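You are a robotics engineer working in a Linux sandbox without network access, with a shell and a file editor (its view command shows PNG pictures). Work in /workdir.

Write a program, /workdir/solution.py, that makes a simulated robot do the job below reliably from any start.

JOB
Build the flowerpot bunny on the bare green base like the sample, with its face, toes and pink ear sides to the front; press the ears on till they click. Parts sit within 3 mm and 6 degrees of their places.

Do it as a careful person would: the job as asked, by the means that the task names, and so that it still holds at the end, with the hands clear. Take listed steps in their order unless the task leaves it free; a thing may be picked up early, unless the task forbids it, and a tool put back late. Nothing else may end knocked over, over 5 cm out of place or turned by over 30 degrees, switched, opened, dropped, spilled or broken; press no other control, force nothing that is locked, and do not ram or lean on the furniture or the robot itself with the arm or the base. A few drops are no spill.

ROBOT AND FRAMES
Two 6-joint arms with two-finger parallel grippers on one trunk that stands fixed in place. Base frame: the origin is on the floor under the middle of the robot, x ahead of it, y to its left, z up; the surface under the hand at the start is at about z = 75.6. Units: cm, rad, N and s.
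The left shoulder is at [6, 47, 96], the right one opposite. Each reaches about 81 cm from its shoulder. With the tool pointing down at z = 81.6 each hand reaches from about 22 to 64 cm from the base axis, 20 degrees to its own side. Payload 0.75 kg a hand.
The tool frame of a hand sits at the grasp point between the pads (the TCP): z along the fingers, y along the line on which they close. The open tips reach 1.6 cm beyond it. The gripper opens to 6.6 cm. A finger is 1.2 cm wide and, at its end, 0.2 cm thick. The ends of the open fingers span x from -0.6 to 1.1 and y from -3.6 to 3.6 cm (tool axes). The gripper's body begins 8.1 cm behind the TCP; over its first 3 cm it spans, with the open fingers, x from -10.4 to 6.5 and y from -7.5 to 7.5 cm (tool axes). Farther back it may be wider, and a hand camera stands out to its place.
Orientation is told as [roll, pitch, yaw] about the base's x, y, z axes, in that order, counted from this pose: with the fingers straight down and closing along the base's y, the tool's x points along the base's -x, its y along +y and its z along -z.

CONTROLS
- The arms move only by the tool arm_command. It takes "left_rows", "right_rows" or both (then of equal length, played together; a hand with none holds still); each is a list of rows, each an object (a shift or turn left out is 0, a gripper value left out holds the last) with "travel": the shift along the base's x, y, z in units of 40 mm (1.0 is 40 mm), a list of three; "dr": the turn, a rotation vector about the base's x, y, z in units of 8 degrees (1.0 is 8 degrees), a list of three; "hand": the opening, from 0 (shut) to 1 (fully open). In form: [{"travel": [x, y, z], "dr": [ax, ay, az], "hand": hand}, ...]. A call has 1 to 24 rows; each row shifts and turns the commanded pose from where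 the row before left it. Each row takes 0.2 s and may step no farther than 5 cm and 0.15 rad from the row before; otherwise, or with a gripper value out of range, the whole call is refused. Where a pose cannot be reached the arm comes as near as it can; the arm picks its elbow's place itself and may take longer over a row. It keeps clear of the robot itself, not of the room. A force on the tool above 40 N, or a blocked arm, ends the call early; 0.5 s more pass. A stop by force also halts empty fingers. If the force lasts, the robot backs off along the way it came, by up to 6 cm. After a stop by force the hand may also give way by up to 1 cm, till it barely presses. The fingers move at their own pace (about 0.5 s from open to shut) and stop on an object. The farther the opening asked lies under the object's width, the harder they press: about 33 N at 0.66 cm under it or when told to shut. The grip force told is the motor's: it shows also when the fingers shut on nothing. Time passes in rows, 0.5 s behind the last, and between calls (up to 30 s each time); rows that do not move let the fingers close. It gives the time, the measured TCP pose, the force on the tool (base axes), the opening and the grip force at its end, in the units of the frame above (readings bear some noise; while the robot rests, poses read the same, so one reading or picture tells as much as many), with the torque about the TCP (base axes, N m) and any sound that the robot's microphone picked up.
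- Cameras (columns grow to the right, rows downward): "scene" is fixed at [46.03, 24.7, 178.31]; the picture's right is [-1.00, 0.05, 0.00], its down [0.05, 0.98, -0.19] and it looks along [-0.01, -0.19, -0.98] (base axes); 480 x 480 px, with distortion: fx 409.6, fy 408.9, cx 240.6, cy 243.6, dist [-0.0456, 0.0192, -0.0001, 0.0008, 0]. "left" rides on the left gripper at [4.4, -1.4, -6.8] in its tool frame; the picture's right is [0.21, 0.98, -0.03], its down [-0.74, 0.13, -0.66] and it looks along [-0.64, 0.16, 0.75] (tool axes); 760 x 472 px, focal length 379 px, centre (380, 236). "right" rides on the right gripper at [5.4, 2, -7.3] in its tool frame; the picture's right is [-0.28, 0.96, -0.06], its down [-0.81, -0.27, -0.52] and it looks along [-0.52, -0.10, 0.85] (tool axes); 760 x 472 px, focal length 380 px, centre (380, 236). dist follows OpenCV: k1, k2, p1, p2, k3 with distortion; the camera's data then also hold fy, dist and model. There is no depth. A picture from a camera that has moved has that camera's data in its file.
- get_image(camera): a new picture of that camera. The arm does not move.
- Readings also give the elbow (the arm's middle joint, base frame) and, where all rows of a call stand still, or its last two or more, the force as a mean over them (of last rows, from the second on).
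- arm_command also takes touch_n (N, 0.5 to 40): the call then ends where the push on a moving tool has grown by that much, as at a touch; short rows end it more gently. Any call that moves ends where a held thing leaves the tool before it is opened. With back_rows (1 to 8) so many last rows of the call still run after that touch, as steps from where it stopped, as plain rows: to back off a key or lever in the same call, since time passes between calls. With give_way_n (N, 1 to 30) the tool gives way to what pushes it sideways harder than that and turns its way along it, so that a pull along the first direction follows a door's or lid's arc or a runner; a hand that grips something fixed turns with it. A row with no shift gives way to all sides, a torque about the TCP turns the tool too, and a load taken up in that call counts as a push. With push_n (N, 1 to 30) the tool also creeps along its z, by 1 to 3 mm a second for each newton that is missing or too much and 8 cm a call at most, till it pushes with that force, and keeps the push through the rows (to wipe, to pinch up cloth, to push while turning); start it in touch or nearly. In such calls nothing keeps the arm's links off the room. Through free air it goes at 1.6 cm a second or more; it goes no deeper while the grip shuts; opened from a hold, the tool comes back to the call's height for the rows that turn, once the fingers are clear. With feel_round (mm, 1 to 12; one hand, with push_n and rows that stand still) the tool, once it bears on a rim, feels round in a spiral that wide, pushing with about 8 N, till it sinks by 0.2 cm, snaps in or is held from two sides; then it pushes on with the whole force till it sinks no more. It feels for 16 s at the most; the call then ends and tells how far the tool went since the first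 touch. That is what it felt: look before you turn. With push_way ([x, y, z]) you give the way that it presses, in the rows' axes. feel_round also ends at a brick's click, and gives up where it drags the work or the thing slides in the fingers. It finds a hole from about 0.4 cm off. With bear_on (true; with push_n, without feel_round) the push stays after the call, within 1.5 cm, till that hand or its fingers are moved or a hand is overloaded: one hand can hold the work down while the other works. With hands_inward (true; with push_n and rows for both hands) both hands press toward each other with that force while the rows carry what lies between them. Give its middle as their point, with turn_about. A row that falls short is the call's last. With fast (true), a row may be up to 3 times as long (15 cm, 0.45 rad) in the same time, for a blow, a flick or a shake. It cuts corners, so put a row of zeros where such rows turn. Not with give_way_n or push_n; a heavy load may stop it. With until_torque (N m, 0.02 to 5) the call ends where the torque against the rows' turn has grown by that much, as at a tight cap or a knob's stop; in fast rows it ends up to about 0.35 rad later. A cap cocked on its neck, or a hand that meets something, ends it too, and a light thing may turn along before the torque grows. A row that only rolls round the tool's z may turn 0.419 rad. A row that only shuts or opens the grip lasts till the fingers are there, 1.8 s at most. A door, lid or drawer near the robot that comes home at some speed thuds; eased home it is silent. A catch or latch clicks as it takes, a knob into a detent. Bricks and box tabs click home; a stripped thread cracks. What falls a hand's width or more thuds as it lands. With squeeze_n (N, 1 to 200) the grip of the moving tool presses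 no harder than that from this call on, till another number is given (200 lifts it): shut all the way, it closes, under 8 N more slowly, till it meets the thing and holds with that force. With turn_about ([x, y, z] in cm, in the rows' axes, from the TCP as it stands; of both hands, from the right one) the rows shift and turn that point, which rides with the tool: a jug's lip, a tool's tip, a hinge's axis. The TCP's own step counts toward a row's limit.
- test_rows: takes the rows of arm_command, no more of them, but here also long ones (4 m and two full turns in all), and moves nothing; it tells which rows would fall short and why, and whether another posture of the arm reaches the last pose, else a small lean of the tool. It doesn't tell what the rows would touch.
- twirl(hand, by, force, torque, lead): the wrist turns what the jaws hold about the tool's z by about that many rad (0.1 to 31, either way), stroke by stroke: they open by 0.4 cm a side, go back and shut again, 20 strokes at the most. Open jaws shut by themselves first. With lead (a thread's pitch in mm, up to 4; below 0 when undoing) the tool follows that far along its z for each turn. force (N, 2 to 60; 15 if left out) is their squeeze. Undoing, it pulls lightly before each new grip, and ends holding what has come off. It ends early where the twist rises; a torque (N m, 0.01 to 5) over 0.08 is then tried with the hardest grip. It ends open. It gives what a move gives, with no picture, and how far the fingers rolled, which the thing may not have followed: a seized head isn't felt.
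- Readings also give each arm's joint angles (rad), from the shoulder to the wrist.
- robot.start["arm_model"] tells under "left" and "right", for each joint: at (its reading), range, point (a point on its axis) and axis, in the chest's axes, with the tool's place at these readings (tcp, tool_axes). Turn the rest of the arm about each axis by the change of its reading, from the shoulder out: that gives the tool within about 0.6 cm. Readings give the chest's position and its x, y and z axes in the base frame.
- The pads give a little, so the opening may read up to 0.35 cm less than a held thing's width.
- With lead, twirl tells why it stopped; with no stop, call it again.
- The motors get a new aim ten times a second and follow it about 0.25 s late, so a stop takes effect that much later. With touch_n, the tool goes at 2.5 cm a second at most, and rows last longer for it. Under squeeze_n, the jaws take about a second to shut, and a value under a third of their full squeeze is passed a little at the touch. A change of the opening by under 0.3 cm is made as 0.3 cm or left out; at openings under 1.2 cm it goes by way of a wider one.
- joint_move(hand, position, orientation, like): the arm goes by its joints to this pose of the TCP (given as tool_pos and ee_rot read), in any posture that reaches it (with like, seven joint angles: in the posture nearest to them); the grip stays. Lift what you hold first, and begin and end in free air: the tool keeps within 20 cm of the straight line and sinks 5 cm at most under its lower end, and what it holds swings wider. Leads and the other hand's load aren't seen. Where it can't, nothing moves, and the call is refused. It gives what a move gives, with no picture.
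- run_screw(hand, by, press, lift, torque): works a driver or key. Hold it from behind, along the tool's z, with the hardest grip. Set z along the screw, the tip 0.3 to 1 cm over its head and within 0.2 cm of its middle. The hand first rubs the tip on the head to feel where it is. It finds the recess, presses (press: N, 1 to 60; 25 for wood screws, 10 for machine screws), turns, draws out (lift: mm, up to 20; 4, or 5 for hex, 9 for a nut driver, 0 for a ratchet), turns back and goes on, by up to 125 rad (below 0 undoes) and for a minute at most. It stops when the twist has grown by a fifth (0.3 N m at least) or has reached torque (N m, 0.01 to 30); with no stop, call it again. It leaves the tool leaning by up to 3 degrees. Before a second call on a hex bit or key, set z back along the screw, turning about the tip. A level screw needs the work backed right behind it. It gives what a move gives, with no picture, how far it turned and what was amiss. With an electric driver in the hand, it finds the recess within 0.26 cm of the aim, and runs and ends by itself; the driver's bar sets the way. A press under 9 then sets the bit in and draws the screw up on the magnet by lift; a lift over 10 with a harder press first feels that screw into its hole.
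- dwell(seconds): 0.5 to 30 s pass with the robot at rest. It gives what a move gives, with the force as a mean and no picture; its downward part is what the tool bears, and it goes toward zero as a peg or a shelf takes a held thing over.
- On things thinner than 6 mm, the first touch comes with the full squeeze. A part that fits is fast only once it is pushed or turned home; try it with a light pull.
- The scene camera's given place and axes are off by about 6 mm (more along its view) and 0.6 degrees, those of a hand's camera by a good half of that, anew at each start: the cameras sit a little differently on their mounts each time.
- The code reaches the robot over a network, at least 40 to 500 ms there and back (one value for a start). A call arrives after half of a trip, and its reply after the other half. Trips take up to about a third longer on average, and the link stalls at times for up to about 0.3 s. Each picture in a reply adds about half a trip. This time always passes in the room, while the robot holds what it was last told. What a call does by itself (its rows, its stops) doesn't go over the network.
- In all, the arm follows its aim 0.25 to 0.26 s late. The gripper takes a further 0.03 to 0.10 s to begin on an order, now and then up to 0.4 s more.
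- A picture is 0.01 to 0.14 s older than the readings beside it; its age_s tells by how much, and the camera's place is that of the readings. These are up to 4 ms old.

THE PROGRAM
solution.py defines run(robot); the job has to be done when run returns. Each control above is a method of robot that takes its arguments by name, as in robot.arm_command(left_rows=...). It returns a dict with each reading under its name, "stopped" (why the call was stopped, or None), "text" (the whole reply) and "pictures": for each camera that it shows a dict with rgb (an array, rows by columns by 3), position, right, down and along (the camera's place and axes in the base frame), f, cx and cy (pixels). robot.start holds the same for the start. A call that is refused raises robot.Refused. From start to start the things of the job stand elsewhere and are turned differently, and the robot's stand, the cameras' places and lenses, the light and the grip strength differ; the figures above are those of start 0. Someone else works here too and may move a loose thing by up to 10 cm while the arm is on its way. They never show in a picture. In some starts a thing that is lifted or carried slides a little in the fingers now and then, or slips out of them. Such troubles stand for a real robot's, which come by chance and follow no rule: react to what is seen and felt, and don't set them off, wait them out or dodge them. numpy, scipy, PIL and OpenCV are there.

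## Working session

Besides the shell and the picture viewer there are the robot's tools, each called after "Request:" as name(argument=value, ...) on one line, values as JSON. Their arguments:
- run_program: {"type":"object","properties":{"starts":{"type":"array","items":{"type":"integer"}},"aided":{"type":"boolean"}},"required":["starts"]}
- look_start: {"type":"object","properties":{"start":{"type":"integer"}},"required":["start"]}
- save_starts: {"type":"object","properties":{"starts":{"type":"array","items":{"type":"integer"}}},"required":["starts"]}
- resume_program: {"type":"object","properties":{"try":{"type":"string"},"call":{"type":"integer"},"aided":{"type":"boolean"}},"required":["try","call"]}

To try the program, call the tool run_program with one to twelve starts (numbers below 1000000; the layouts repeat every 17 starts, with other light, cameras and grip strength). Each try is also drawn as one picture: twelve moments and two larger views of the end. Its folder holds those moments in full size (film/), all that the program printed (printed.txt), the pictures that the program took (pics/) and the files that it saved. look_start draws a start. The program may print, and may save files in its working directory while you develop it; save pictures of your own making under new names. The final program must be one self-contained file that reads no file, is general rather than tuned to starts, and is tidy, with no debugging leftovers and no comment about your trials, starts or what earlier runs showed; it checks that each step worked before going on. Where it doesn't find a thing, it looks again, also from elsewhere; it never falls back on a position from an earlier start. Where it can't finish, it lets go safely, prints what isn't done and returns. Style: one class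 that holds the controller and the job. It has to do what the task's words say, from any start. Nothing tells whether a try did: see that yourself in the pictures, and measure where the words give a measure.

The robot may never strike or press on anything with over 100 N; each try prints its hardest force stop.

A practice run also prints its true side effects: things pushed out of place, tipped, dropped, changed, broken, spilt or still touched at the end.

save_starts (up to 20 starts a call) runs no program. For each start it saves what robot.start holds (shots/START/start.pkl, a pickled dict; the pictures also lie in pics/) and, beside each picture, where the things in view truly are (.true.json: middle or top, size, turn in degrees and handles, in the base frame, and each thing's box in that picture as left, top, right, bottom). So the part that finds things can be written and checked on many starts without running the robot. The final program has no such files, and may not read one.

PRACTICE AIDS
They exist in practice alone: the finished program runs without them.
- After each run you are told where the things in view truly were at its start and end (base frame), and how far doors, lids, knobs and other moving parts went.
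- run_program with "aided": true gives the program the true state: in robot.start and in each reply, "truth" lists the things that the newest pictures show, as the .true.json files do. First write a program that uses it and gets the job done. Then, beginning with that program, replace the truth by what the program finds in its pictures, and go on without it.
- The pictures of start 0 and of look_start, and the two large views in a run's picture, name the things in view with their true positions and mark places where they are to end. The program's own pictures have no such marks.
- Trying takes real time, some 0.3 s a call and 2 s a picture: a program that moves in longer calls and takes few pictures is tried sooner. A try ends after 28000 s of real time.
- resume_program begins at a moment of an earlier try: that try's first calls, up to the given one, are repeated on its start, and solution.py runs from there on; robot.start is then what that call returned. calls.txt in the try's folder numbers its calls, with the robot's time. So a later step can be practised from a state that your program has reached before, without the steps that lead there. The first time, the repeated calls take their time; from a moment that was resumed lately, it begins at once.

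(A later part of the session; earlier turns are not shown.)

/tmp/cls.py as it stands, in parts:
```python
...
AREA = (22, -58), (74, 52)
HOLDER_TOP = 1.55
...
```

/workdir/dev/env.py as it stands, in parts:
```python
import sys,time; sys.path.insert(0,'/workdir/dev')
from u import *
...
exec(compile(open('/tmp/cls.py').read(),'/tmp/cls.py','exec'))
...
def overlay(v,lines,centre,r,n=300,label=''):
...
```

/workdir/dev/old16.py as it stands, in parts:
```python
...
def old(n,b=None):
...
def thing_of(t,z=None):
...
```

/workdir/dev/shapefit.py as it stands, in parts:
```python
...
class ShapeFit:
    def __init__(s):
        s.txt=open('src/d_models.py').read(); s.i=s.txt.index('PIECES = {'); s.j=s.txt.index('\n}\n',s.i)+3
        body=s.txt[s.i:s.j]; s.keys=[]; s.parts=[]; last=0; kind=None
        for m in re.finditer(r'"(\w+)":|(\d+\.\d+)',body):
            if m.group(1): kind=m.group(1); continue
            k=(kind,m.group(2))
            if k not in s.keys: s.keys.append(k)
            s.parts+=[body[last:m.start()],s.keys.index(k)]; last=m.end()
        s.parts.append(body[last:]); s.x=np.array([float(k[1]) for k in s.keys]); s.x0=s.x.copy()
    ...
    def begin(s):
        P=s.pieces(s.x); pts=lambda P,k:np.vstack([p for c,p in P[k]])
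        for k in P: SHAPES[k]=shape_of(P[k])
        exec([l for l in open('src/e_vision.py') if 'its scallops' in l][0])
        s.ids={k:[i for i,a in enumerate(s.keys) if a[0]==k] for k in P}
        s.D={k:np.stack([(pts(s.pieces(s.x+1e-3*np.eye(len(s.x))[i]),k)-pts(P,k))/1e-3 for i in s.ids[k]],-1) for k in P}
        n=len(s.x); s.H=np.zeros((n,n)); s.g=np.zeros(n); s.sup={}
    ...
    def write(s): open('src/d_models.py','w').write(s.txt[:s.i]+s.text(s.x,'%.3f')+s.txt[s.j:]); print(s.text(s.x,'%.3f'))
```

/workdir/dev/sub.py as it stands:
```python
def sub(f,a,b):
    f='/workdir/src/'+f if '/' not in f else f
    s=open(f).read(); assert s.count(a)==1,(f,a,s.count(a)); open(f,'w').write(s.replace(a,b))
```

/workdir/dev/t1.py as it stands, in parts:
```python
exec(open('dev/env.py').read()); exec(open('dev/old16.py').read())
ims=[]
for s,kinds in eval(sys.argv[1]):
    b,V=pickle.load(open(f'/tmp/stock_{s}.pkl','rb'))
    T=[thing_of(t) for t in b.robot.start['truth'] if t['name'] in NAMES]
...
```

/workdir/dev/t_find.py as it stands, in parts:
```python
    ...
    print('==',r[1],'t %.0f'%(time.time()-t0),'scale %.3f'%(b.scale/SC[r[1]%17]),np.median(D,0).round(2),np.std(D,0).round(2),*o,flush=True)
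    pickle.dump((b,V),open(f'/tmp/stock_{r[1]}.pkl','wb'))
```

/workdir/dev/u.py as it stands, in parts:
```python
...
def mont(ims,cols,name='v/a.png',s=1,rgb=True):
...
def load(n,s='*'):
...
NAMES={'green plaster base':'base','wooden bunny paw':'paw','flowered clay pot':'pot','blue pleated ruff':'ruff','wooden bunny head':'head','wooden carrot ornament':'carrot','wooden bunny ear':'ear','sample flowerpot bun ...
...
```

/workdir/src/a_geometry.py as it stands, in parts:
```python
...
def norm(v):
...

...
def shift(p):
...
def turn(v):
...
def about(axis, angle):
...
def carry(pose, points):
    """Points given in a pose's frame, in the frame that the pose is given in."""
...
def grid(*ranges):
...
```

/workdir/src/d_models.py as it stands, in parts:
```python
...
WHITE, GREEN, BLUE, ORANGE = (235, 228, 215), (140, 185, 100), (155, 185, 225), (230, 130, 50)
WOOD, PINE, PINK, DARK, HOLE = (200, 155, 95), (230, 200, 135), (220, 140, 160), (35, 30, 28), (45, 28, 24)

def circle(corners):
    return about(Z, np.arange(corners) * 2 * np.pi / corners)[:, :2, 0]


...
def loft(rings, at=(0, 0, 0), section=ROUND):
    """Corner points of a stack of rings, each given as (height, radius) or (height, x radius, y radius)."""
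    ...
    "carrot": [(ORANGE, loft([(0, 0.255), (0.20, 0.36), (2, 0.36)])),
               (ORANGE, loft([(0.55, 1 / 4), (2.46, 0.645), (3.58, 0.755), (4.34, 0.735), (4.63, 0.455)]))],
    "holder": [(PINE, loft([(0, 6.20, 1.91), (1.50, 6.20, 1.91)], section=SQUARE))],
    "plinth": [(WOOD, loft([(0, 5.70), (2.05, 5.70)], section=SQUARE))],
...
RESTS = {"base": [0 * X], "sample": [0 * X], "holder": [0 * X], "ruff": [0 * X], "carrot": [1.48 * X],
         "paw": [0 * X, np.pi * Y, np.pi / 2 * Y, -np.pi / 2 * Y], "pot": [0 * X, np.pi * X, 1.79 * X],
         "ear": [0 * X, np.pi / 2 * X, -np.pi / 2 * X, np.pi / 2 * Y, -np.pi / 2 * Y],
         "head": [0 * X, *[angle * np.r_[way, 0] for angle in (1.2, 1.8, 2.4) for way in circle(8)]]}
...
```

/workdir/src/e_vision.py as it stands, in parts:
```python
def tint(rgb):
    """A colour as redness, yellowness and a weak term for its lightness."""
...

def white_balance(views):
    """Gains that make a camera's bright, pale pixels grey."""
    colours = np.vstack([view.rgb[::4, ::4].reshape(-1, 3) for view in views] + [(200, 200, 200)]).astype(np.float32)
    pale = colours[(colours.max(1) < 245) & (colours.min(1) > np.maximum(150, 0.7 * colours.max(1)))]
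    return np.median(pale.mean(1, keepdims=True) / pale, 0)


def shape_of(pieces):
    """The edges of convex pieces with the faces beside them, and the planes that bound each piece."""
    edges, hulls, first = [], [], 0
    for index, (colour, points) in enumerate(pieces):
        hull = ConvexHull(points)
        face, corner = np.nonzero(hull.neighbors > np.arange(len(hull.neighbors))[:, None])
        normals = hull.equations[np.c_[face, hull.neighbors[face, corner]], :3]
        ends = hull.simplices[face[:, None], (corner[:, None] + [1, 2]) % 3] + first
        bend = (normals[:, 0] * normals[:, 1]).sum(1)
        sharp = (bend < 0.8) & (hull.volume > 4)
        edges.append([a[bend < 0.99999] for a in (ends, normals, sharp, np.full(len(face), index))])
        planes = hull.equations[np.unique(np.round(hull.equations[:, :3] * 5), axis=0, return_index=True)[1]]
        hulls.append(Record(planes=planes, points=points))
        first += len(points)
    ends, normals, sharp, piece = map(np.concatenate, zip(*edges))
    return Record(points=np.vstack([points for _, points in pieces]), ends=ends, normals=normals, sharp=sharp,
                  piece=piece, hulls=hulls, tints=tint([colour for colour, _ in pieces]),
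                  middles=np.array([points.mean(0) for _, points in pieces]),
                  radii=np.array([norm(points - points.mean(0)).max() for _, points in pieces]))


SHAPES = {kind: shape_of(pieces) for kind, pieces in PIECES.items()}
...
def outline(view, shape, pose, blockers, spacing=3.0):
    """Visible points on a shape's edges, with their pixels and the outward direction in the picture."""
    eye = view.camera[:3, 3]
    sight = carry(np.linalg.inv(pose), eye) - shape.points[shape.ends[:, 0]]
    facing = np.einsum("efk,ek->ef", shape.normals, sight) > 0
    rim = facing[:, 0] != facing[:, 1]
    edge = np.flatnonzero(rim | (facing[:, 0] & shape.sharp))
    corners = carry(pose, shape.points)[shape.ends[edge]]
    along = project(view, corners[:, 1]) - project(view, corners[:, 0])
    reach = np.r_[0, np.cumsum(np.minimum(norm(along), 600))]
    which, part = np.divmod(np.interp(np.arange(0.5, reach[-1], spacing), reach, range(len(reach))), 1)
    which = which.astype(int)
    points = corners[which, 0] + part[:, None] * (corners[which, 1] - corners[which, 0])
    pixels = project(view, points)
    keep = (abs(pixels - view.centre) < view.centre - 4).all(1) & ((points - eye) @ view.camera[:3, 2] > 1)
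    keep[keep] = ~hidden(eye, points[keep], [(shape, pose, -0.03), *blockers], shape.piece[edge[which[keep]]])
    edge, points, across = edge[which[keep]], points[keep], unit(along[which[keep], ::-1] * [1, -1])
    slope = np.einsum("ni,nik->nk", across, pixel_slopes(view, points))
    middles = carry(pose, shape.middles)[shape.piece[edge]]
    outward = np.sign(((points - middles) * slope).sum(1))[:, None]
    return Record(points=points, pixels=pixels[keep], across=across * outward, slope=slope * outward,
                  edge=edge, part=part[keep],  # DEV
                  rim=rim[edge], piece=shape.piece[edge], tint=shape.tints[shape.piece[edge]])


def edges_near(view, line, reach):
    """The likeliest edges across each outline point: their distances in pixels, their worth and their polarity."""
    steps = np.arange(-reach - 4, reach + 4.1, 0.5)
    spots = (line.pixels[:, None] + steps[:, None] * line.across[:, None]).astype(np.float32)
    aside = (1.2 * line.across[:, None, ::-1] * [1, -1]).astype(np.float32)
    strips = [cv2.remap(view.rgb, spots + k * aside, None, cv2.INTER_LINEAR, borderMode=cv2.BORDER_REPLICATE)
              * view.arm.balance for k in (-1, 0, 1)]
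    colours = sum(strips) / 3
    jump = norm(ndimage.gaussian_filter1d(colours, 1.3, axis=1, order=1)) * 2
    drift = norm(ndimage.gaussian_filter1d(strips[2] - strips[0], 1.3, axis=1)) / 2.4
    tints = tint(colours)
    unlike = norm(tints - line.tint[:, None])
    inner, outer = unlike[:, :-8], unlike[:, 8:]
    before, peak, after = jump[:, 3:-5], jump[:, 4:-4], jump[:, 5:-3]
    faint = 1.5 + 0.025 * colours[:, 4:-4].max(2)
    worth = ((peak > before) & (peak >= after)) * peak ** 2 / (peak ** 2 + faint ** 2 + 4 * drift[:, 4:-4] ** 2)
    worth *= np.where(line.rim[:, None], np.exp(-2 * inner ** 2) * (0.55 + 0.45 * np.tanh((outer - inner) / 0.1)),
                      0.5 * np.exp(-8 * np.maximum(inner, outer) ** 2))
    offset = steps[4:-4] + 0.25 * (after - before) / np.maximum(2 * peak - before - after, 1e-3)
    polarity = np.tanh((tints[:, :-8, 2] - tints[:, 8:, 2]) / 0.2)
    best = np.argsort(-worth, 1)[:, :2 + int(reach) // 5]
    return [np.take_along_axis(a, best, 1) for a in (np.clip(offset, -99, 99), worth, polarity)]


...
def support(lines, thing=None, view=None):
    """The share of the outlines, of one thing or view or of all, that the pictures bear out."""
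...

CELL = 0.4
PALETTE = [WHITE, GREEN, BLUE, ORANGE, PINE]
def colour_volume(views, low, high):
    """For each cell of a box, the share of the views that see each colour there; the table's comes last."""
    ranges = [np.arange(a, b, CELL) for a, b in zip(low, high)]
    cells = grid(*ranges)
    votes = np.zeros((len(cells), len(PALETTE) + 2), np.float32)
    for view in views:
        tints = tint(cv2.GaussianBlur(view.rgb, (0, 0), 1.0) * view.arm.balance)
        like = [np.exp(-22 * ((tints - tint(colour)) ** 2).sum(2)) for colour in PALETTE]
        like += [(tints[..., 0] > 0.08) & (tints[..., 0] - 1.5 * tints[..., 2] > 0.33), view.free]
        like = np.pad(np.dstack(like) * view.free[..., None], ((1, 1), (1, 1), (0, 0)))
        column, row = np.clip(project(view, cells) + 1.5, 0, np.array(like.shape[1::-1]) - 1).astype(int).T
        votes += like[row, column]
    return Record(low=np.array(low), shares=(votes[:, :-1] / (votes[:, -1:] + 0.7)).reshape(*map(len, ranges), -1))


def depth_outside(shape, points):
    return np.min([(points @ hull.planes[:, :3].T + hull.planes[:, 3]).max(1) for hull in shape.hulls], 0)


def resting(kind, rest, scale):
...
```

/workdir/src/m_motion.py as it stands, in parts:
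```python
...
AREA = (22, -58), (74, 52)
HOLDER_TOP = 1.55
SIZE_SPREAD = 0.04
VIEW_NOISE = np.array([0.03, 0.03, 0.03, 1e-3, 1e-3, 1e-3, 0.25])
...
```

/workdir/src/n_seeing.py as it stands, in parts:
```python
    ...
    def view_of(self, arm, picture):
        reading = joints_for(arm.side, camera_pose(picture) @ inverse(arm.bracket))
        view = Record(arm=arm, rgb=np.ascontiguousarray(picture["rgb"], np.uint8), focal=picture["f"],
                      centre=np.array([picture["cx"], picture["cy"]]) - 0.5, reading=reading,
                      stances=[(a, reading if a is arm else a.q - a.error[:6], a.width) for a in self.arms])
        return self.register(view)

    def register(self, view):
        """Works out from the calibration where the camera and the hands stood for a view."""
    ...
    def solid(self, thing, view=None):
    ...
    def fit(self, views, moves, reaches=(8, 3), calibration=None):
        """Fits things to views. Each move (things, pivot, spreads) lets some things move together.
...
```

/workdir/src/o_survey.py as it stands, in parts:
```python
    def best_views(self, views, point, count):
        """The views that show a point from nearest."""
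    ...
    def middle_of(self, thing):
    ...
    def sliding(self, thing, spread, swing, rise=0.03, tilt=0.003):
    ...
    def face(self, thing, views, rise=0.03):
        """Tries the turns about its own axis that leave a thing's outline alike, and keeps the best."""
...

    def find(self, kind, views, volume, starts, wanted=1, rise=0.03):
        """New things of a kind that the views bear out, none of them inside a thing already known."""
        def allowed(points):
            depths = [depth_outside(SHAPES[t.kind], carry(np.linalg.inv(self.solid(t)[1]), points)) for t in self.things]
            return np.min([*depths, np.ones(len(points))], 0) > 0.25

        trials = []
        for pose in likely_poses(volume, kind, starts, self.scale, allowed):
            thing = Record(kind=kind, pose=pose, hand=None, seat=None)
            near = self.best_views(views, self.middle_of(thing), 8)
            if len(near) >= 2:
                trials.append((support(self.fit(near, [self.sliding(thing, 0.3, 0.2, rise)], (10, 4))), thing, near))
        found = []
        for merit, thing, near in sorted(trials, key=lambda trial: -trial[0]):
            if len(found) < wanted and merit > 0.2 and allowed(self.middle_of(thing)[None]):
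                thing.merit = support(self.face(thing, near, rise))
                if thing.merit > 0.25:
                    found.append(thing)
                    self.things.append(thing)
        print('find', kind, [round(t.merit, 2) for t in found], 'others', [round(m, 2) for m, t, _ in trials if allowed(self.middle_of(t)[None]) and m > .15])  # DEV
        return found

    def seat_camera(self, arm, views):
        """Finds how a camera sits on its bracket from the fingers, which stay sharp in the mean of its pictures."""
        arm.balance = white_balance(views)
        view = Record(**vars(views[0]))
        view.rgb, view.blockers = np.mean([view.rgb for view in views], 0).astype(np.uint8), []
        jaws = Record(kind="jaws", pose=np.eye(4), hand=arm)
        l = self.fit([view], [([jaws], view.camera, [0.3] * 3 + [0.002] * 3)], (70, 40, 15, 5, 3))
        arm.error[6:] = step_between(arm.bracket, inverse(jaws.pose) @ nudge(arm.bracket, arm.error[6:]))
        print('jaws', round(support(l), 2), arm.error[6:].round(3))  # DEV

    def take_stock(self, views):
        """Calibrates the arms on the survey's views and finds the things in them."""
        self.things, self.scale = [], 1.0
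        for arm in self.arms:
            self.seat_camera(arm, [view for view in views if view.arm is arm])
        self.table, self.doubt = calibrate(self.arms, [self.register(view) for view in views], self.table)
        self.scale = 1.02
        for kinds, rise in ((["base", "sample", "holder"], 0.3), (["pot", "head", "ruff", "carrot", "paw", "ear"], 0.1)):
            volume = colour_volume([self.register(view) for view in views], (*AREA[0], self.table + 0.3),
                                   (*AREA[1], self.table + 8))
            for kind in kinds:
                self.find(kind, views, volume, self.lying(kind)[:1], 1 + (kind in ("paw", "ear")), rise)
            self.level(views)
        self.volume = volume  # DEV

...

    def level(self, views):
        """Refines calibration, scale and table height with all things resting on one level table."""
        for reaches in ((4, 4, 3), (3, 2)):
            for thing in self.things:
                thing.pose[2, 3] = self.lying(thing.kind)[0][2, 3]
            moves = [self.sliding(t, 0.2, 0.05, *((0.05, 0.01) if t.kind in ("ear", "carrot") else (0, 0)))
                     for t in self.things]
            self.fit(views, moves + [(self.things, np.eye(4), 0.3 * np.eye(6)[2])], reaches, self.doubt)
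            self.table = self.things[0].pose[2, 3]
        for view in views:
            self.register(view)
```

```bash
cd /workdir && python3 - <<'E'
import sys; sys.path.insert(0,'dev')
from sub import sub
s=open('src/e_vision.py').read()
i=s.index('CELL = 0.4')
s=s[:i]+'''CELL, TILE = 0.4, 10.0
PALETTE = tint([WHITE, GREEN, BLUE, ORANGE, PINE])
COMPASS = circle(12)


def rim_map(view, paint):
    """For each outward direction, how well each pixel of the halved picture passes for the rim of a paint."""
    if paint not in view.rims:
        colours = cv2.pyrDown(view.rgb) * view.arm.balance
        unlike = norm(tint(colours) - PALETTE[paint])
        down, right = np.gradient(colours, axis=(0, 1))
        xx, xy, yy = [np.einsum("ijk,ijk->ij", a, b) for a, b in ((right, right), (right, down), (down, down))]
        faint = (3 + 0.05 * colours.max(2)) ** 2
        layers = []
        for x, y in COMPASS.tolist():
            jump = x * x * xx + 2 * x * y * xy + y * y * yy
            inner, outer = [np.roll(unlike, (round(k * y), round(k * x)), (0, 1)) for k in (1.6, -1.6)]
            worth = jump / (faint + 4 * (xx + yy) - 3 * jump) * np.exp(-2 * inner ** 2)
            layers.append(worth * (0.55 + 0.45 * np.tanh((outer - inner) / 0.1)))
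        view.rims[paint] = (255 * np.where(view.free[::2, ::2], layers, 0.15)).astype(np.uint8)
    return view.rims[paint]


def rim_match(view, shape, pose, offsets):
    """How well a shape's outline lies on edges of its paint, for each of many shifts of the pose."""
    spacing = view.focal * shape.radii.max() / norm(pose[:3, 3] - view.camera[:3, 3]) / 5
    line = outline(view, shape, pose, [], spacing)
    unlike = norm(line.tint[:, None] - PALETTE)
    paints = np.where(line.rim & (unlike.min(1) < 0.01), unlike.argmin(1), -1)
    lens = np.array([[view.focal, 0, view.centre[0] + 1], [0, view.focal, view.centre[1] + 1], [0, 0, 2]])
    lens = lens @ view.camera[:3, :3].T
    total = np.full(len(offsets), 0.15 * 4)
    for paint in set(paints) - {-1}:
        layers, mine = rim_map(view, paint), paints == paint
        rays = np.float32(lens @ (line.points[mine] - view.camera[:3, 3]).T)[..., None] + np.float32(lens @ offsets.T)[:, None]
        column, row = (rays[:2] / np.maximum(rays[2], 1)).astype(np.int32)
        ways = (line.across[mine] @ COMPASS.T).argmax(1)[:, None]
        total += layers.take(np.ravel_multi_index((ways, row, column), layers.shape, "clip")).sum(0) / 255
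    return total / (np.count_nonzero(paints >= 0) + 4)


def depth_outside(shape, points):
    return np.min([(points @ hull.planes[:, :3].T + hull.planes[:, 3]).max(-1) for hull in shape.hulls], 0)


def resting(kind, rest, scale):
    """The pose of a thing that lies over the origin, on the plane z = 0."""
    points = carry(turn(rest), SHAPES[kind].points * scale)
    return shift(-np.r_[(points.min(0) + points.max(0))[:2] / 2, points[:, 2].min()]) @ turn(rest)
'''
open('src/e_vision.py','w').write(s)
sub('n_seeing.py','reading=reading,\n','reading=reading, rims={},\n')
s=open('src/o_survey.py').read()
i=s.index('    def find('); j=s.index('    def seat_camera')
s=s[:i]+'''    def vacant(self, points):
        """Which points lie outside all known things."""
        depths = [depth_outside(SHAPES[t.kind], carry(np.linalg.inv(self.solid(t)[1]), points)) for t in self.things]
        return np.min([*depths, np.ones(len(points))], 0) > 0.25

    def likely_poses(self, kind, views, starts, low, high):
        """Shifted copies of the start poses, within an area, whose outlines the views show best."""
        offsets = grid(*[np.arange(-TILE / 2, TILE / 2, CELL)] * 2, [0])
        found = []
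        for tile in grid(*[np.arange(a, b, TILE) + TILE / 2 for a, b in zip(low, high)], [0]):
            near = self.best_views(views, tile + (self.table + 2) * Z, 6)
            for start in starts if near else []:
                shape, pose = self.solid(Record(kind=kind, pose=shift(tile) @ start, hand=None))
                score = sum(rim_match(view, shape, pose, offsets) for view in near) / (len(near) + 0.5)
                sheet = score.reshape(round(TILE / CELL), -1)
                peaks = np.flatnonzero(sheet == ndimage.maximum_filter(sheet, 7))
                found += [(score[i], tile + offsets[i], start) for i in peaks]
        best = []
        for score, place, start in sorted(found, key=lambda entry: -entry[0])[:400]:
            thing = Record(kind=kind, pose=shift(place) @ start, hand=None, seat=None)
            thing.score = score  # DEV
            middle = self.middle_of(thing)
            rivals = sum(norm(middle - self.middle_of(other)) < 1.5 for other in best)
            if len(best) < 12 and rivals < 2 and self.vacant(middle[None]):
                best.append(thing)
        return best

    def find(self, kind, views, starts, area, wanted=1, rise=0.03):
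        """Adds the things of a kind that the views bear out, none of them inside a thing already known."""
        trials = []
        for thing in self.likely_poses(kind, views, starts, *area):
            near = self.best_views(views, self.middle_of(thing), 8)
            if len(near) >= 2:
                trials.append((support(self.fit(near, [self.sliding(thing, 0.3, 0.2, rise)], (8, 4))), thing, near))
        found = []
        for merit, thing, near in sorted(trials, key=lambda trial: -trial[0]):
            if len(found) < wanted and merit > 0.2 and self.vacant(self.middle_of(thing)[None]):
                thing.merit = support(self.face(thing, near, rise))
                if thing.merit > 0.25:
                    found.append(thing)
                    self.things.append(thing)
        print('find', kind, ['%.2f/%.2f' % (t.merit, t.score) for t in found], 'others', ['%.2f/%.2f' % (m, t.score) for m, t, _ in trials if self.vacant(self.middle_of(t)[None])][:6])  # DEV
        return found

'''+s[j:]
i=s.index('        for kinds, rise in'); j=s.index('    def level')
s=s[:i]+'''        for view in views:
            self.register(view)
        for kinds, rise in ((["base"], 0.3), (["sample", "holder", "head", "pot", "ruff", "carrot", "paw", "ear"], 0.1)):
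            for kind in kinds:
                self.find(kind, views, self.lying(kind)[0], AREA, 1 + (kind in ("paw", "ear")), rise)
            self.level(views)

    def lying(self, kind):
        """For each way that a kind may lie, its poses over the origin; ears may also stand on the holder."""
        heights = [self.table + HOLDER_TOP * self.scale] * (kind == "ear") + [self.table]
        return [shift(z * Z) @ about(Z, np.radians(range(0, 360, 15) if rank else YAWS[kind]))
                @ resting(kind, rest, self.scale) for rank, rest in enumerate(RESTS[kind]) for z in heights]

'''+s[j:].replace('[0][2, 3]','[0][0, 2, 3]')
open('src/o_survey.py','w').write(s)
open('src/d_models.py','a').write('''# The turns, in degrees, under which a thing that lies in its usual way is looked for.
YAWS = {"base": [0], "sample": range(0, 360, 30), "holder": range(0, 180, 10), "ruff": [0], "pot": [0], "head": [0],
        "carrot": range(0, 360, 15), "paw": range(0, 180, 45), "ear": range(0, 180, 30)}
''')
sub('dev/t_find.py',"    pickle.dump(","    for v in V: v.rims.clear()\n    pickle.dump(")
E
(OMP_NUM_THREADS=1 python3 dev/t_find.py "[(15,111),(15,108)]" > /tmp/o1 2>&1 &  OMP_NUM_THREADS=1 python3 dev/t_find.py "[(15,112),(14,4)]" > /tmp/o2 2>&1; wait); cat /tmp/o1 /tmp/o2 | tr -d "',"
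```

```text
jaws 0.78 [-0.071 -0.288 -0.29   0.005 -0.002 -0.003]
jaws 0.86 [-0.301  0.372 -0.126  0.001 -0.005 -0.004]
cal 503 [-0.     0.004 -0.018  0.006 -0.002 -0.002] 0.00024
find base [0.54/0.50] others [0.13/0.25 0.07/0.22 0.07/0.20 0.06/0.19 0.08/0.18 0.07/0.15]
find sample [0.49/0.44] others [0.06/0.15 0.07/0.15 0.07/0.15 0.06/0.15]
find holder [0.59/0.27] others [0.27/0.29 0.28/0.27 0.23/0.27 0.23/0.27 0.16/0.25 0.17/0.25]
find head [0.69/0.61] others [0.14/0.38 0.16/0.30 0.18/0.28 0.13/0.25 0.16/0.24 0.17/0.24]
find pot [0.58/0.53] others [0.11/0.35 0.19/0.31 0.18/0.28 0.17/0.22 0.11/0.22 0.09/0.20]
find ruff [0.62/0.63] others [0.17/0.27 0.13/0.25 0.13/0.21 0.08/0.21 0.11/0.20 0.14/0.19]
find carrot [0.53/0.31] others [0.27/0.33 0.24/0.33 0.30/0.32 0.34/0.32 0.27/0.32 0.25/0.31]
find paw [0.58/0.55 0.54/0.47] others [0.23/0.41 0.19/0.40 0.18/0.34 0.18/0.32 0.16/0.31 0.16/0.30]
find ear [0.58/0.36 0.52/0.26] others [0.22/0.31 0.22/0.28 0.10/0.23 0.12/0.23 0.11/0.23 0.07/0.22]
== 111 t 48 scale 1.004 [ 0.18  0.43 -0.36] [0.24 0.09 0.02] bas 0.64/1 paw 0.61/1 paw 0.48/-0 pot 0.71/-0 ruf 0.69/-0 hea 0.48/1 car 0.53/2 ear 0.66/0 ear 0.69/1 hol 0.67/-0 sam 0.86/1
jaws 0.78 [-0.028  0.175  0.241 -0.003  0.001 -0.003]
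jaws 0.81 [-0.033 -0.057 -0.113  0.004 -0.     0.003]
cal 654 [-0.006 -0.012 -0.04  -0.023 -0.005 -0.041] 0.00038
find base [0.65/0.40] others [0.12/0.25 0.12/0.22 0.17/0.21 0.08/0.20 0.09/0.19 0.08/0.19]
find sample [0.48/0.30] others [0.09/0.15 0.07/0.15 0.07/0.15 0.07/0.15]
find holder [0.47/0.30] others [0.32/0.29 0.28/0.28 0.23/0.27 0.28/0.27 0.32/0.27 0.34/0.27]
find head [0.71/0.64] others [0.18/0.36 0.17/0.33 0.15/0.29 0.16/0.28 0.21/0.28 0.15/0.26]
find pot [0.47/0.58] others [0.16/0.28 0.10/0.27 0.15/0.27 0.18/0.23 0.10/0.21 0.08/0.21]
find ruff [0.54/0.48] others [0.18/0.23 0.15/0.23 0.15/0.23 0.11/0.20 0.13/0.20 0.09/0.19]
find carrot [0.63/0.41] others [0.34/0.44 0.29/0.41 0.28/0.39 0.31/0.34 0.17/0.33 0.25/0.32]
find paw [0.59/0.58 0.59/0.60] others [0.20/0.36 0.20/0.34 0.23/0.30 0.15/0.30 0.11/0.30 0.15/0.29]
find ear [0.30/0.23 0.42/0.24] others [0.14/0.26 0.12/0.25 0.28/0.25 0.09/0.24 0.14/0.24 0.07/0.23]
== 108 t 45 scale 0.997 [-0.23 -0.07  0.58] [0.34 1.59 0.03] bas 0.61/-0 paw 0.65/-1 paw 0.62/0 pot 0.59/-0 ruf 0.52/0 hea 0.64/-0 car 0.71/-2 ear 0.62/-2 ear 5.39/82 hol 0.64/0 sam 0.68/-1
jaws 0.9 [ 0.006  0.164  0.515 -0.003 -0.001  0.002]
jaws 0.76 [ 0.065  0.299 -0.06  -0.001  0.003  0.003]
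cal 510 [ 0.007  0.011  0.029  0.007  0.003 -0.003] 0.00046
find base [0.66/0.51] others [0.11/0.24 0.09/0.21 0.08/0.20 0.12/0.19 0.09/0.17 0.07/0.17]
find sample [0.53/0.36] others [0.09/0.17 0.08/0.17 0.08/0.16 0.07/0.16 0.08/0.16 0.07/0.16]
find holder [0.69/0.41] others [0.36/0.31 0.34/0.30 0.28/0.27 0.40/0.27 0.32/0.26 0.26/0.26]
find head [0.74/0.59] others [0.14/0.33 0.14/0.29 0.14/0.28 0.13/0.26 0.13/0.25 0.16/0.24]
find pot [0.50/0.48] others [0.14/0.30 0.12/0.30 0.15/0.27 0.10/0.22 0.12/0.22 0.16/0.22]
find ruff [0.63/0.48] others [0.13/0.23 0.13/0.22 0.12/0.21 0.11/0.20 0.13/0.20 0.11/0.18]
find carrot [0.77/0.45] others [0.26/0.44 0.34/0.40 0.33/0.39 0.34/0.36 0.30/0.33 0.27/0.33]
find paw [0.77/0.59 0.64/0.62] others [0.17/0.37 0.15/0.33 0.21/0.32 0.21/0.30 0.17/0.29 0.20/0.29]
find ear [0.47/0.29] others [0.12/0.26 0.14/0.26 0.14/0.25 0.14/0.24 0.16/0.24 0.17/0.24]
== 112 t 46 scale 1.006 [ 0.06 -0.19 -0.42] [0.6  1.95 0.03] bas 0.48/-1 paw 0.42/-0 paw 0.44/1 pot 0.45/-0 ruf 0.51/-0 hea 0.44/-1 car 0.40/-2 ear 6.94/62 ear 0.46/1 hol 0.48/0 sam 0.59/-0
jaws 0.84 [-0.222 -0.284 -0.126 -0.     0.003 -0.001]
jaws 0.85 [-0.762  0.097  0.027 -0.001 -0.001 -0.003]
cal 572 [ 0.013 -0.006 -0.043 -0.028 -0.022  0.001] 0.00029
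find base [0.64/0.56] others [0.29/0.23 0.08/0.21 0.08/0.20 0.06/0.16 0.07/0.16 0.08/0.16]
find sample [0.51/0.33] others []
find holder [0.62/0.31] others [0.22/0.26 0.24/0.25 0.17/0.24 0.30/0.24]
find head [0.73/0.61] others [0.21/0.36 0.17/0.34 0.18/0.33 0.11/0.31 0.17/0.31 0.13/0.29]
find pot [0.54/0.60] others [0.15/0.34 0.11/0.31 0.12/0.31 0.10/0.26 0.13/0.26 0.11/0.25]
find ruff [0.53/0.45] others [0.11/0.29 0.17/0.28 0.18/0.28 0.10/0.28 0.17/0.28 0.16/0.25]
find carrot [0.61/0.46] others [0.22/0.32 0.29/0.31 0.26/0.30 0.23/0.30 0.27/0.30 0.23/0.29]
find paw [0.60/0.46 0.58/0.58] others [0.21/0.36 0.20/0.36 0.15/0.30 0.15/0.30 0.12/0.30 0.15/0.30]
find ear [0.43/0.34 0.37/0.27] others [0.12/0.26 0.11/0.25 0.15/0.24 0.12/0.24 0.17/0.24 0.14/0.24]
== 4 t 46 scale 1.001 [ 0.52 -0.39 -0.1 ] [0.11 0.06 0.02] bas 0.69/-1 paw 0.67/-1 paw 0.62/-1 pot 0.76/0 ruf 0.86/0 hea 0.78/-0 car 6.25/160 ear 0.56/-0 ear 0.58/-1 sam 0.53/-1 hol 0.65/-0
```

```bash
cd /workdir && cat > dev/t2.py <<'E'
exec(open('dev/env.py').read()); exec(open('dev/old16.py').read())
ims=[]
for s,kind in eval(sys.argv[1]):
    b,V=pickle.load(open(f'/tmp/stock_{s}.pkl','rb'))
    T=[thing_of(t) for t in b.robot.start['truth'] if t['name'] in NAMES]
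    off=[t for t in b.things if t.kind=='holder'][0].pose[:3,3]-[t for t in T if t.kind=='holder'][0].pose[:3,3]
    b.things=[t for t in b.things if t.kind!=kind]
    T=[t for t in T if t.kind==kind]
    for t in T: t.pose=shift(off)@t.pose; b.fit(b.best_views(V,b.middle_of(t),8),[b.sliding(t,.3,.2,.1)],(10,4))
    if kind=='carrot': T+=b.likely_poses(kind,V,b.lying(kind)[0],*AREA)[:1]
    for t in T:
        for v in b.best_views(V,b.middle_of(t),6):
            sc=rim_match(v,*b.solid(t),grid([0,.2,-.2],[0,.2,-.2],[0]))
            sh,po=b.solid(t); l=outline(v,sh,po,[],v.focal*sh.radii.max()/norm(po[:3,3]-v.camera[:3,3])/5)
            ims.append(overlay(v,[l],b.middle_of(t),5,150,'%.2f %.2f'%(sc[0],sc.mean())))
            w=Record(**vars(v)); w.rgb=np.dstack([list(v.rims.values())[0].max(0).repeat(2,0).repeat(2,1)]*3)
            if len(ims)%9>5 or 1: last=overlay(w,[],b.middle_of(t),5,150)
        ims.append(last)
mont(ims,7)
E
OMP_NUM_THREADS=1 python3 dev/t2.py "[(111,'carrot'),(108,'carrot'),(108,'ear'),(112,'ear')]"
```

```text
(no output)
```

View /workdir/v/a.png

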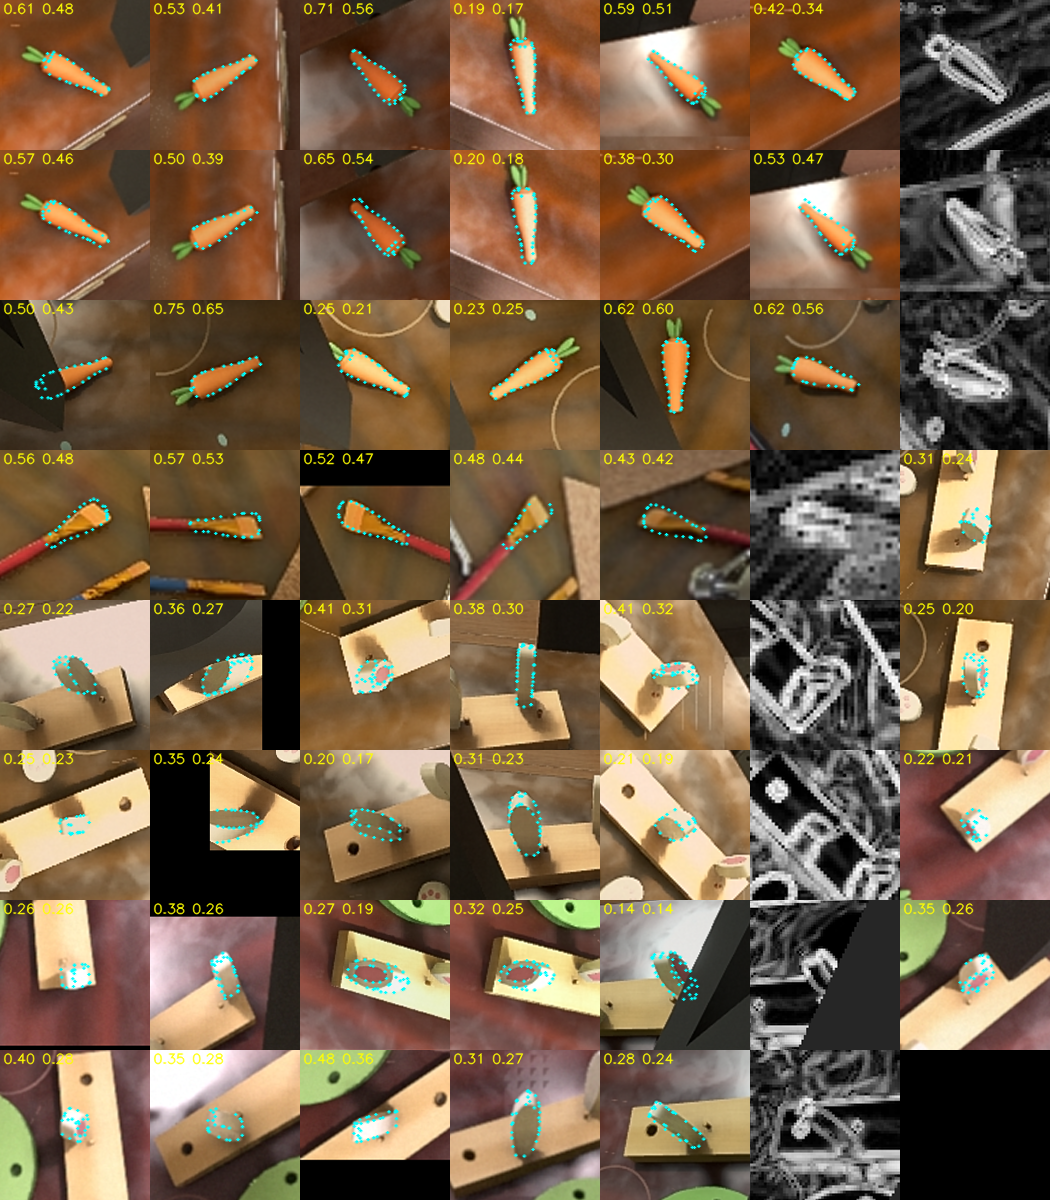

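```bash
cd /workdir && python3 - <<'E'
import sys; sys.path.insert(0,'dev')
from sub import sub
sub('e_vision.py','''def white_balance''','''def looks_of(colours):
    """The tints of paints in plain light, in glare and in shade."""
    colours = np.array(colours)
    return tint(np.stack([colours, np.minimum(1.4 * colours + 40, 255), colours * [0.6, 0.55, 0.45]], -2))


def unlikeness(tints, looks):
    return np.min([norm(tints - looks[..., k, :]) + odd for k, odd in enumerate((0, 0.05, 0.1))], 0)


def white_balance''')
sub('e_vision.py','tints=tint([colour for colour, _ in pieces])','looks=looks_of([colour for colour, _ in pieces])')
sub('e_vision.py','tint=shape.tints[','looks=shape.looks[')
sub('e_vision.py','unlike = norm(tints - line.tint[:, None])','unlike = unlikeness(tints, line.looks[:, None])')
sub('e_vision.py','PALETTE = tint(','PALETTE = looks_of(')
sub('e_vision.py','unlike = norm(tint(colours) - PALETTE[paint])','unlike = unlikeness(tint(colours), PALETTE[paint])')
sub('e_vision.py','unlike = norm(line.tint[:, None] - PALETTE)','unlike = norm(line.looks[:, :1] - PALETTE[:, 0])')
sub('e_vision.py','''        edges.append([a[bend < 0.99999] for''','''        edges.append([a[(bend < 0.99999) & (colour != FOLIAGE)] for''')
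sub('d_models.py','''(4.63, 0.455)]))],''','''(4.63, 0.455)])),
               (FOLIAGE, loft([(4.63, 0.25), (5.7, 0.7), (6.09, 0.55)], section=circle(8)))],''')
sub('d_models.py','''

def circle''','''FOLIAGE = (90, 140, 60)  # takes up room but has no fixed outline


def circle''')
sub('o_survey.py','''        offsets = grid(*[np.arange(-TILE / 2, TILE / 2, CELL)] * 2, [0])
        found = []
        for tile in grid(*[np.arange(a, b, TILE) + TILE / 2 for a, b in zip(low, high)], [0]):
''','''        counts = np.ceil(np.subtract(high, low) / TILE).astype(int)
        size = np.subtract(high, low) / counts
        spans = [np.arange(-side / 2, side / 2, CELL) for side in size]
        offsets = grid(*spans, [0])
        found = []
        for index in np.ndindex(*counts):
            tile = np.r_[low + size * index + size / 2, 0]
''')
sub('o_survey.py','score.reshape(round(TILE / CELL), -1)','score.reshape(len(spans[0]), -1)')
s=open('src/o_survey.py').read()
i=s.index('            for kind in kinds:'); j=s.index('    def level')
s=s[:i]+'''            for kind in kinds:
                area, height = self.homes(kind, AREA)[0]
                self.find(kind, views, self.lying(kind, height)[0], area, 1 + (kind in ("paw", "ear")), rise)
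            self.level(views)

    def homes(self, kind, area):
        """The areas and heights at which a kind is looked for: ears on the holder first, all on the table."""
        tops = [carry(self.solid(t)[1], SHAPES["holder"].points) for t in self.things if (kind, t.kind) == ("ear", "holder")]
        return [((top.min(0)[:2], top.max(0)[:2]), top[:, 2].max()) for top in tops] + [(area, self.table)]

    def lying(self, kind, height):
        """For each way that a kind may lie, its poses over the origin."""
        return [shift(height * Z) @ about(Z, np.radians(range(0, 360, 15) if rank else YAWS[kind]))
                @ resting(kind, rest, self.scale) for rank, rest in enumerate(RESTS[kind])]

'''+s[j:].replace('self.lying(thing.kind)[0][0, 2, 3]','self.lying(thing.kind, self.homes(thing.kind, AREA)[0][1])[0][0, 2, 3]')
open('src/o_survey.py','w').write(s)
sub('m_motion.py','HOLDER_TOP = 1.55\n','')
sub('d_models.py','(1.50, 6.20, 1.91)','(1.53, 6.20, 1.91)')
E
cat > dev/all_find.sh <<'E'
(OMP_NUM_THREADS=1 python3 dev/t_find.py "RUNS[0::2]" > /tmp/o1 2>&1 &  OMP_NUM_THREADS=1 python3 dev/t_find.py "RUNS[1::2]" > /tmp/o2 2>&1; wait); grep -h '==\|Error' /tmp/o1 /tmp/o2 | cut -c1-8,26-; for k in holder carrot ear; do cat /tmp/o1 /tmp/o2 | grep "find $k" | tr -d "',[]" | sed 's/0\././g; s/find [a-z]*//; s/\(others [^ ]* [^ ]*\).*/\1/; s/others/x/' | tr '\n' '|'; echo; done
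E
bash dev/all_find.sh
```

```text
== 4 t 4.52 -0.4  -0.1 ] [0.11 0.06 0.02] bas 0.69/-1 paw 0.67/-1 paw 0.63/-1 pot 0.75/0 ruf 0.86/0 hea 0.78/-0 car 6.23/160 ear 0.57/-0 ear 0.58/-1 sam 0.53/-1 hol 0.64/-0
== 102 t-0.52 -0.74 -0.04] [0.3  0.1  0.04] bas 0.99/-1 paw 0.76/-1 paw 1.08/-2 pot 0.84/0 ruf 0.94/-0 hea 0.74/-1 car 1.04/-2 ear 0.99/-1 ear 0.97/0 hol 0.93/0 sam 1.35/-0
== 104 t-0.41 -0.14  0.09] [0.04 0.05 0.03] bas 0.50/-1 paw 0.43/-0 paw 0.44/-0 pot 0.44/-0 ruf 0.44/0 hea 0.46/-0 car 0.47/1 ear 0.40/0 ear 0.44/-1 sam 0.50/-1 hol 0.47/-0
== 107 t-0.79  0.26 -0.02] [0.04 0.05 0.03] bas 0.88/-0 paw 0.76/0 paw 0.84/-0 pot 0.85/0 ruf 0.86/-0 hea 0.90/0 car 0.86/2 ear 0.80/0 ear 0.83/2 hol 0.77/-0 sam 0.78/-0
== 109 t-0.17 -0.45  0.28] [0.1  0.05 0.03] bas 0.60/-0 paw 0.53/-1 paw 0.51/-1 pot 0.54/0 ruf 0.55/-0 hea 0.58/-0 car 0.61/1 ear 0.52/-1 ear 0.57/-1 hol 0.50/0 sam 0.61/-1
== 111 t 0.18  0.42 -0.37] [0.24 0.09 0.02] bas 0.64/1 paw 0.62/1 paw 0.48/0 pot 0.71/-0 ruf 0.69/-0 hea 0.48/1 car 0.54/2 ear 0.66/0 ear 0.69/1 hol 0.67/-0 sam 0.86/1
== 113 t 0.06 -0.36 -0.22] [0.15 0.06 0.03] bas 0.40/-1 paw 0.36/-1 paw 0.50/0 pot 0.51/0 ruf 0.57/0 hea 0.37/-0 car 0.34/-2 ear 0.41/-1 ear 0.43/-1 hol 0.41/0 sam 0.51/-1
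== 13 t 0.15 -0.32 -0.01] [0.1  0.08 0.03] bas 0.35/0 paw 0.29/-0 paw 0.13/-0 pot 0.22/0 ruf 0.44/0 hea 0.29/0 car 0.62/0 ear 0.37/-0 ear 0.43/-0 hol 0.42/-0 sam 0.53/-1
== 103 t 0.25  0.39 -0.11] [0.15 0.12 0.02] bas 0.51/0 paw 0.46/1 paw 0.52/-0 pot 0.64/0 ruf 0.67/0 hea 0.40/1 car 0.55/-1 ear 0.51/-0 ear 0.54/-1 hol 0.51/-0 sam 0.63/0
== 105 t-0.58 -0.16  0.55] [0.1  0.12 0.03] bas 0.81/-0 paw 0.87/-0 paw 0.82/-1 pot 0.78/0 ruf 0.74/0 hea 0.87/-0 car 0.89/1 ear 0.79/1 ear 0.85/-0 hol 0.80/0 sam 0.98/-1
== 108 t-0.22 -0.07  0.56] [0.1  0.09 0.03] bas 0.60/-0 paw 0.64/-1 paw 0.61/0 pot 0.58/-0 ruf 0.51/0 hea 0.63/-0 car 0.72/-2 ear 0.62/-2 ear 0.64/-2 hol 0.63/0 sam 0.67/-1
== 110 t-0.2  -0.34 -0.08] [0.05 0.08 0.03] bas 0.36/-0 paw 0.20/1 paw 0.41/-1 pot 0.30/0 ruf 0.42/0 hea 0.37/0 car 0.29/-2 ear 0.45/1 ear 0.45/2 hol 0.40/0 sam 0.50/-0
== 112 t 0.04 -0.19 -0.43] [0.08 0.12 0.03] bas 0.49/-1 paw 0.44/-0 paw 0.45/1 pot 0.47/-0 ruf 0.53/-0 hea 0.46/-1 car 0.41/-2 ear 0.47/-2 ear 0.47/1 hol 0.49/0 sam 0.60/-0
== 114 t 0.16 -0.22 -0.15] [0.04 0.06 0.05] bas 0.29/0 paw 0.25/0 paw 0.31/0 pot 0.22/-0 ruf 0.35/0 hea 0.31/0 car 0.28/-1 ear 0.27/-1 ear 0.32/-0 hol 0.33/-0 sam 0.37/0
 .71/.33 x .28/.32 .24/.30| .68/.47 x .33/.35 .21/.33| .66/.40 x .37/.30 .35/.30| .72/.36 x .32/.31 .37/.29| .71/.30 x .26/.31 .34/.31| .66/.36 x .28/.27 .26/.26| .62/.31 x .25/.27 .31/.27| .79/.39 x .27/.23 .24/.22| .71/.42 x .38/.32 .38/.27| .70/.40 x .33/.29 .35/.28| .57/.24 x .29/.28 .26/.26| .74/.52 x .32/.30 .26/.27| .72/.45 x .33/.32 .38/.32| .71/.46 x .26/.24 .18/.23|
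 .60/.47 x .32/.34 .32/.32| .77/.55 x .24/.34 .23/.30| .78/.48 x .23/.32 .20/.32| .66/.43 x .26/.28 .27/.28| .74/.52 x .18/.31 .17/.31| .57/.44 x .24/.32 .23/.31| .72/.51 x .23/.30 .20/.29| .75/.58 x .19/.27 .25/.27| .79/.54 x .31/.29 .25/.26| .77/.48 x .29/.32 .19/.30| .66/.42 x .26/.31 .22/.29| .59/.37 x .29/.31 .27/.30| .80/.59 x .24/.42 .36/.37| .77/.57 x .30/.33 .33/.32|
 .43/.33 .39/.31 x .15/.22 .11/.17| .55/.41 .37/.26 x .17/.20 .12/.20| .62/.36 .51/.32 x .18/.21 .11/.20| .46/.24 .41/.26 x .15/.19 .15/.19| .56/.29 .61/.32 x .12/.22 .17/.21| .59/.30 .54/.27 x .13/.22 .19/.20| .51/.34 .49/.28 x .11/.18 .13/.18| .53/.34 .49/.25 x .15/.20 .08/.17| .51/.34 .47/.27 x .10/.18 .10/.17| .44/.26 .42/.25 x .12/.18 .12/.18| .42/.24 .40/.25 x .06/.17 .11/.17| .48/.32 .42/.23 x .09/.18 .13/.18| .46/.24 .52/.24 x .15/.22 .10/.19| .59/.33 .57/.25 x .16/.26 .12/.22|
```

```bash
cd /workdir && cat > /tmp/d.py <<'E'
exec(open('dev/env.py').read()); exec(open('dev/old16.py').read())
ims=[]
for n in (11,12):
    b,V=old(n); print([(i,v.tag,v.arm.name[0]) for i,v in enumerate(V) if 'pot' in str(v.tag)])
    ims+=[v.rgb for v in V if 'pot' in str(v.tag)]
mont(ims[:9],3,s=.45)
E
python3 /tmp/d.py; cat dev/lib1.py | sed -n 1,40p
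```

```text
[(0, 'clay pot above', 'l'), (1, 'clay pot at', 'l'), (2, 'clay pot shut', 'l'), (3, 'clay pot lifted', 'l'), (4, 'clay pot show', 'r'), (5, 'clay pot show', 'r'), (6, 'clay pot show', 'r'), (7, 'clay pot show', 'r'), (8, 'clay pot show', 'r'), (9, 'clay pot after', 'l')]
[]
OFF={'left':np.array([0.0155,0.0028,0.0022,-0.0221,-0.0223,0.0062]),'right':np.array([-0.0102,-0.0009,0.0062,0.0089,0.0088,-0.0558])}
MNT={'left':pose(rv([-.0004,.0002,0]),[.004,-.373,.476]),'right':pose(rv([-.0074,.0047,.0026]),[.228,.3325,.348])}
DB=np.array([4.5,13,6,1.5,2,3])*1e-3
class Fine(Dev):
    def __init__(s,r):
        super().__init__(r); s.bias={h:np.array([0,-.02,-.008,0,-.003,0]) for h in s.kin}; s.sg={h:np.zeros(6) for h in s.kin}
    def qm(s,h):
        k=s.kin[h]; q=s.q(h); G=tool_of(s.last,h); T,J=k.jac(q); W=np.array([100,100,100,2000,2000,2000.])
        e=np.r_[G[:3,3]-T[:3,3],logr(G[:3,:3]@T[:3,:3].T)]*W; J=J*W[:,None]
        return q+np.linalg.solve(J.T@J+np.eye(6)*1700**2,J.T@e)
    def true(s,h): return s.kin[h].fk(s.qm(h)+OFF[h])
    def to(s,h,G,it=1,tol=.06,lin=False,**kw):
        k=s.kin[h]; qd=k.aik(G)
        if not k.ok(qd): print('unreachable',h,G[:3,3],qd); return
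        qd=k.fitq(G,qd)-OFF[h]
        for i in range(it):
            q=s.qm(h); T=s.true(h)
            if i and np.linalg.norm(T[:3,3]-G[:3,3])<tol: break
            n=max(1,int(np.ceil(max(np.abs(qd-q).sum()/.11,np.linalg.norm(T[:3,3]-G[:3,3])/2))))
            w=logr(G[:3,:3]@T[:3,:3].T); Ts=[]; qp=q
            for j in range(1,n+1):
                qq=k.aik(pose(rv(w*j/n)@T[:3,:3],T[:3,3]+(G-T)[:3,3]*j/n))-OFF[h] if lin and j<n else q+(qd-q)*j/n
                s.sg[h]=np.where(np.abs(qq-qp)>7e-4,np.sign(qq-qp),s.sg[h]); qp=qq
                Ts.append(k.fk(qq+s.bias[h]+DB*s.sg[h]))
            s.rows(h,Ts+Ts[-1:]*(n>1),**kw)
            if any('reach' in a for a in s.last):
                print([ (a,b) for a,b in s.last.items() if 'reach' in a]); s.jm(h,k.fk(s.qm(h)+s.bias[h])); return
            s.bias[h]+=np.clip(.7*(qd-s.qm(h)),-.01,.01)
        return (s.true(h)[:3,3]-G[:3,3]).round(2),i
    def grip(s,h,g,**kw): return s.rows(h,[s.cmd[h]]*2,grip=g,**kw)
```

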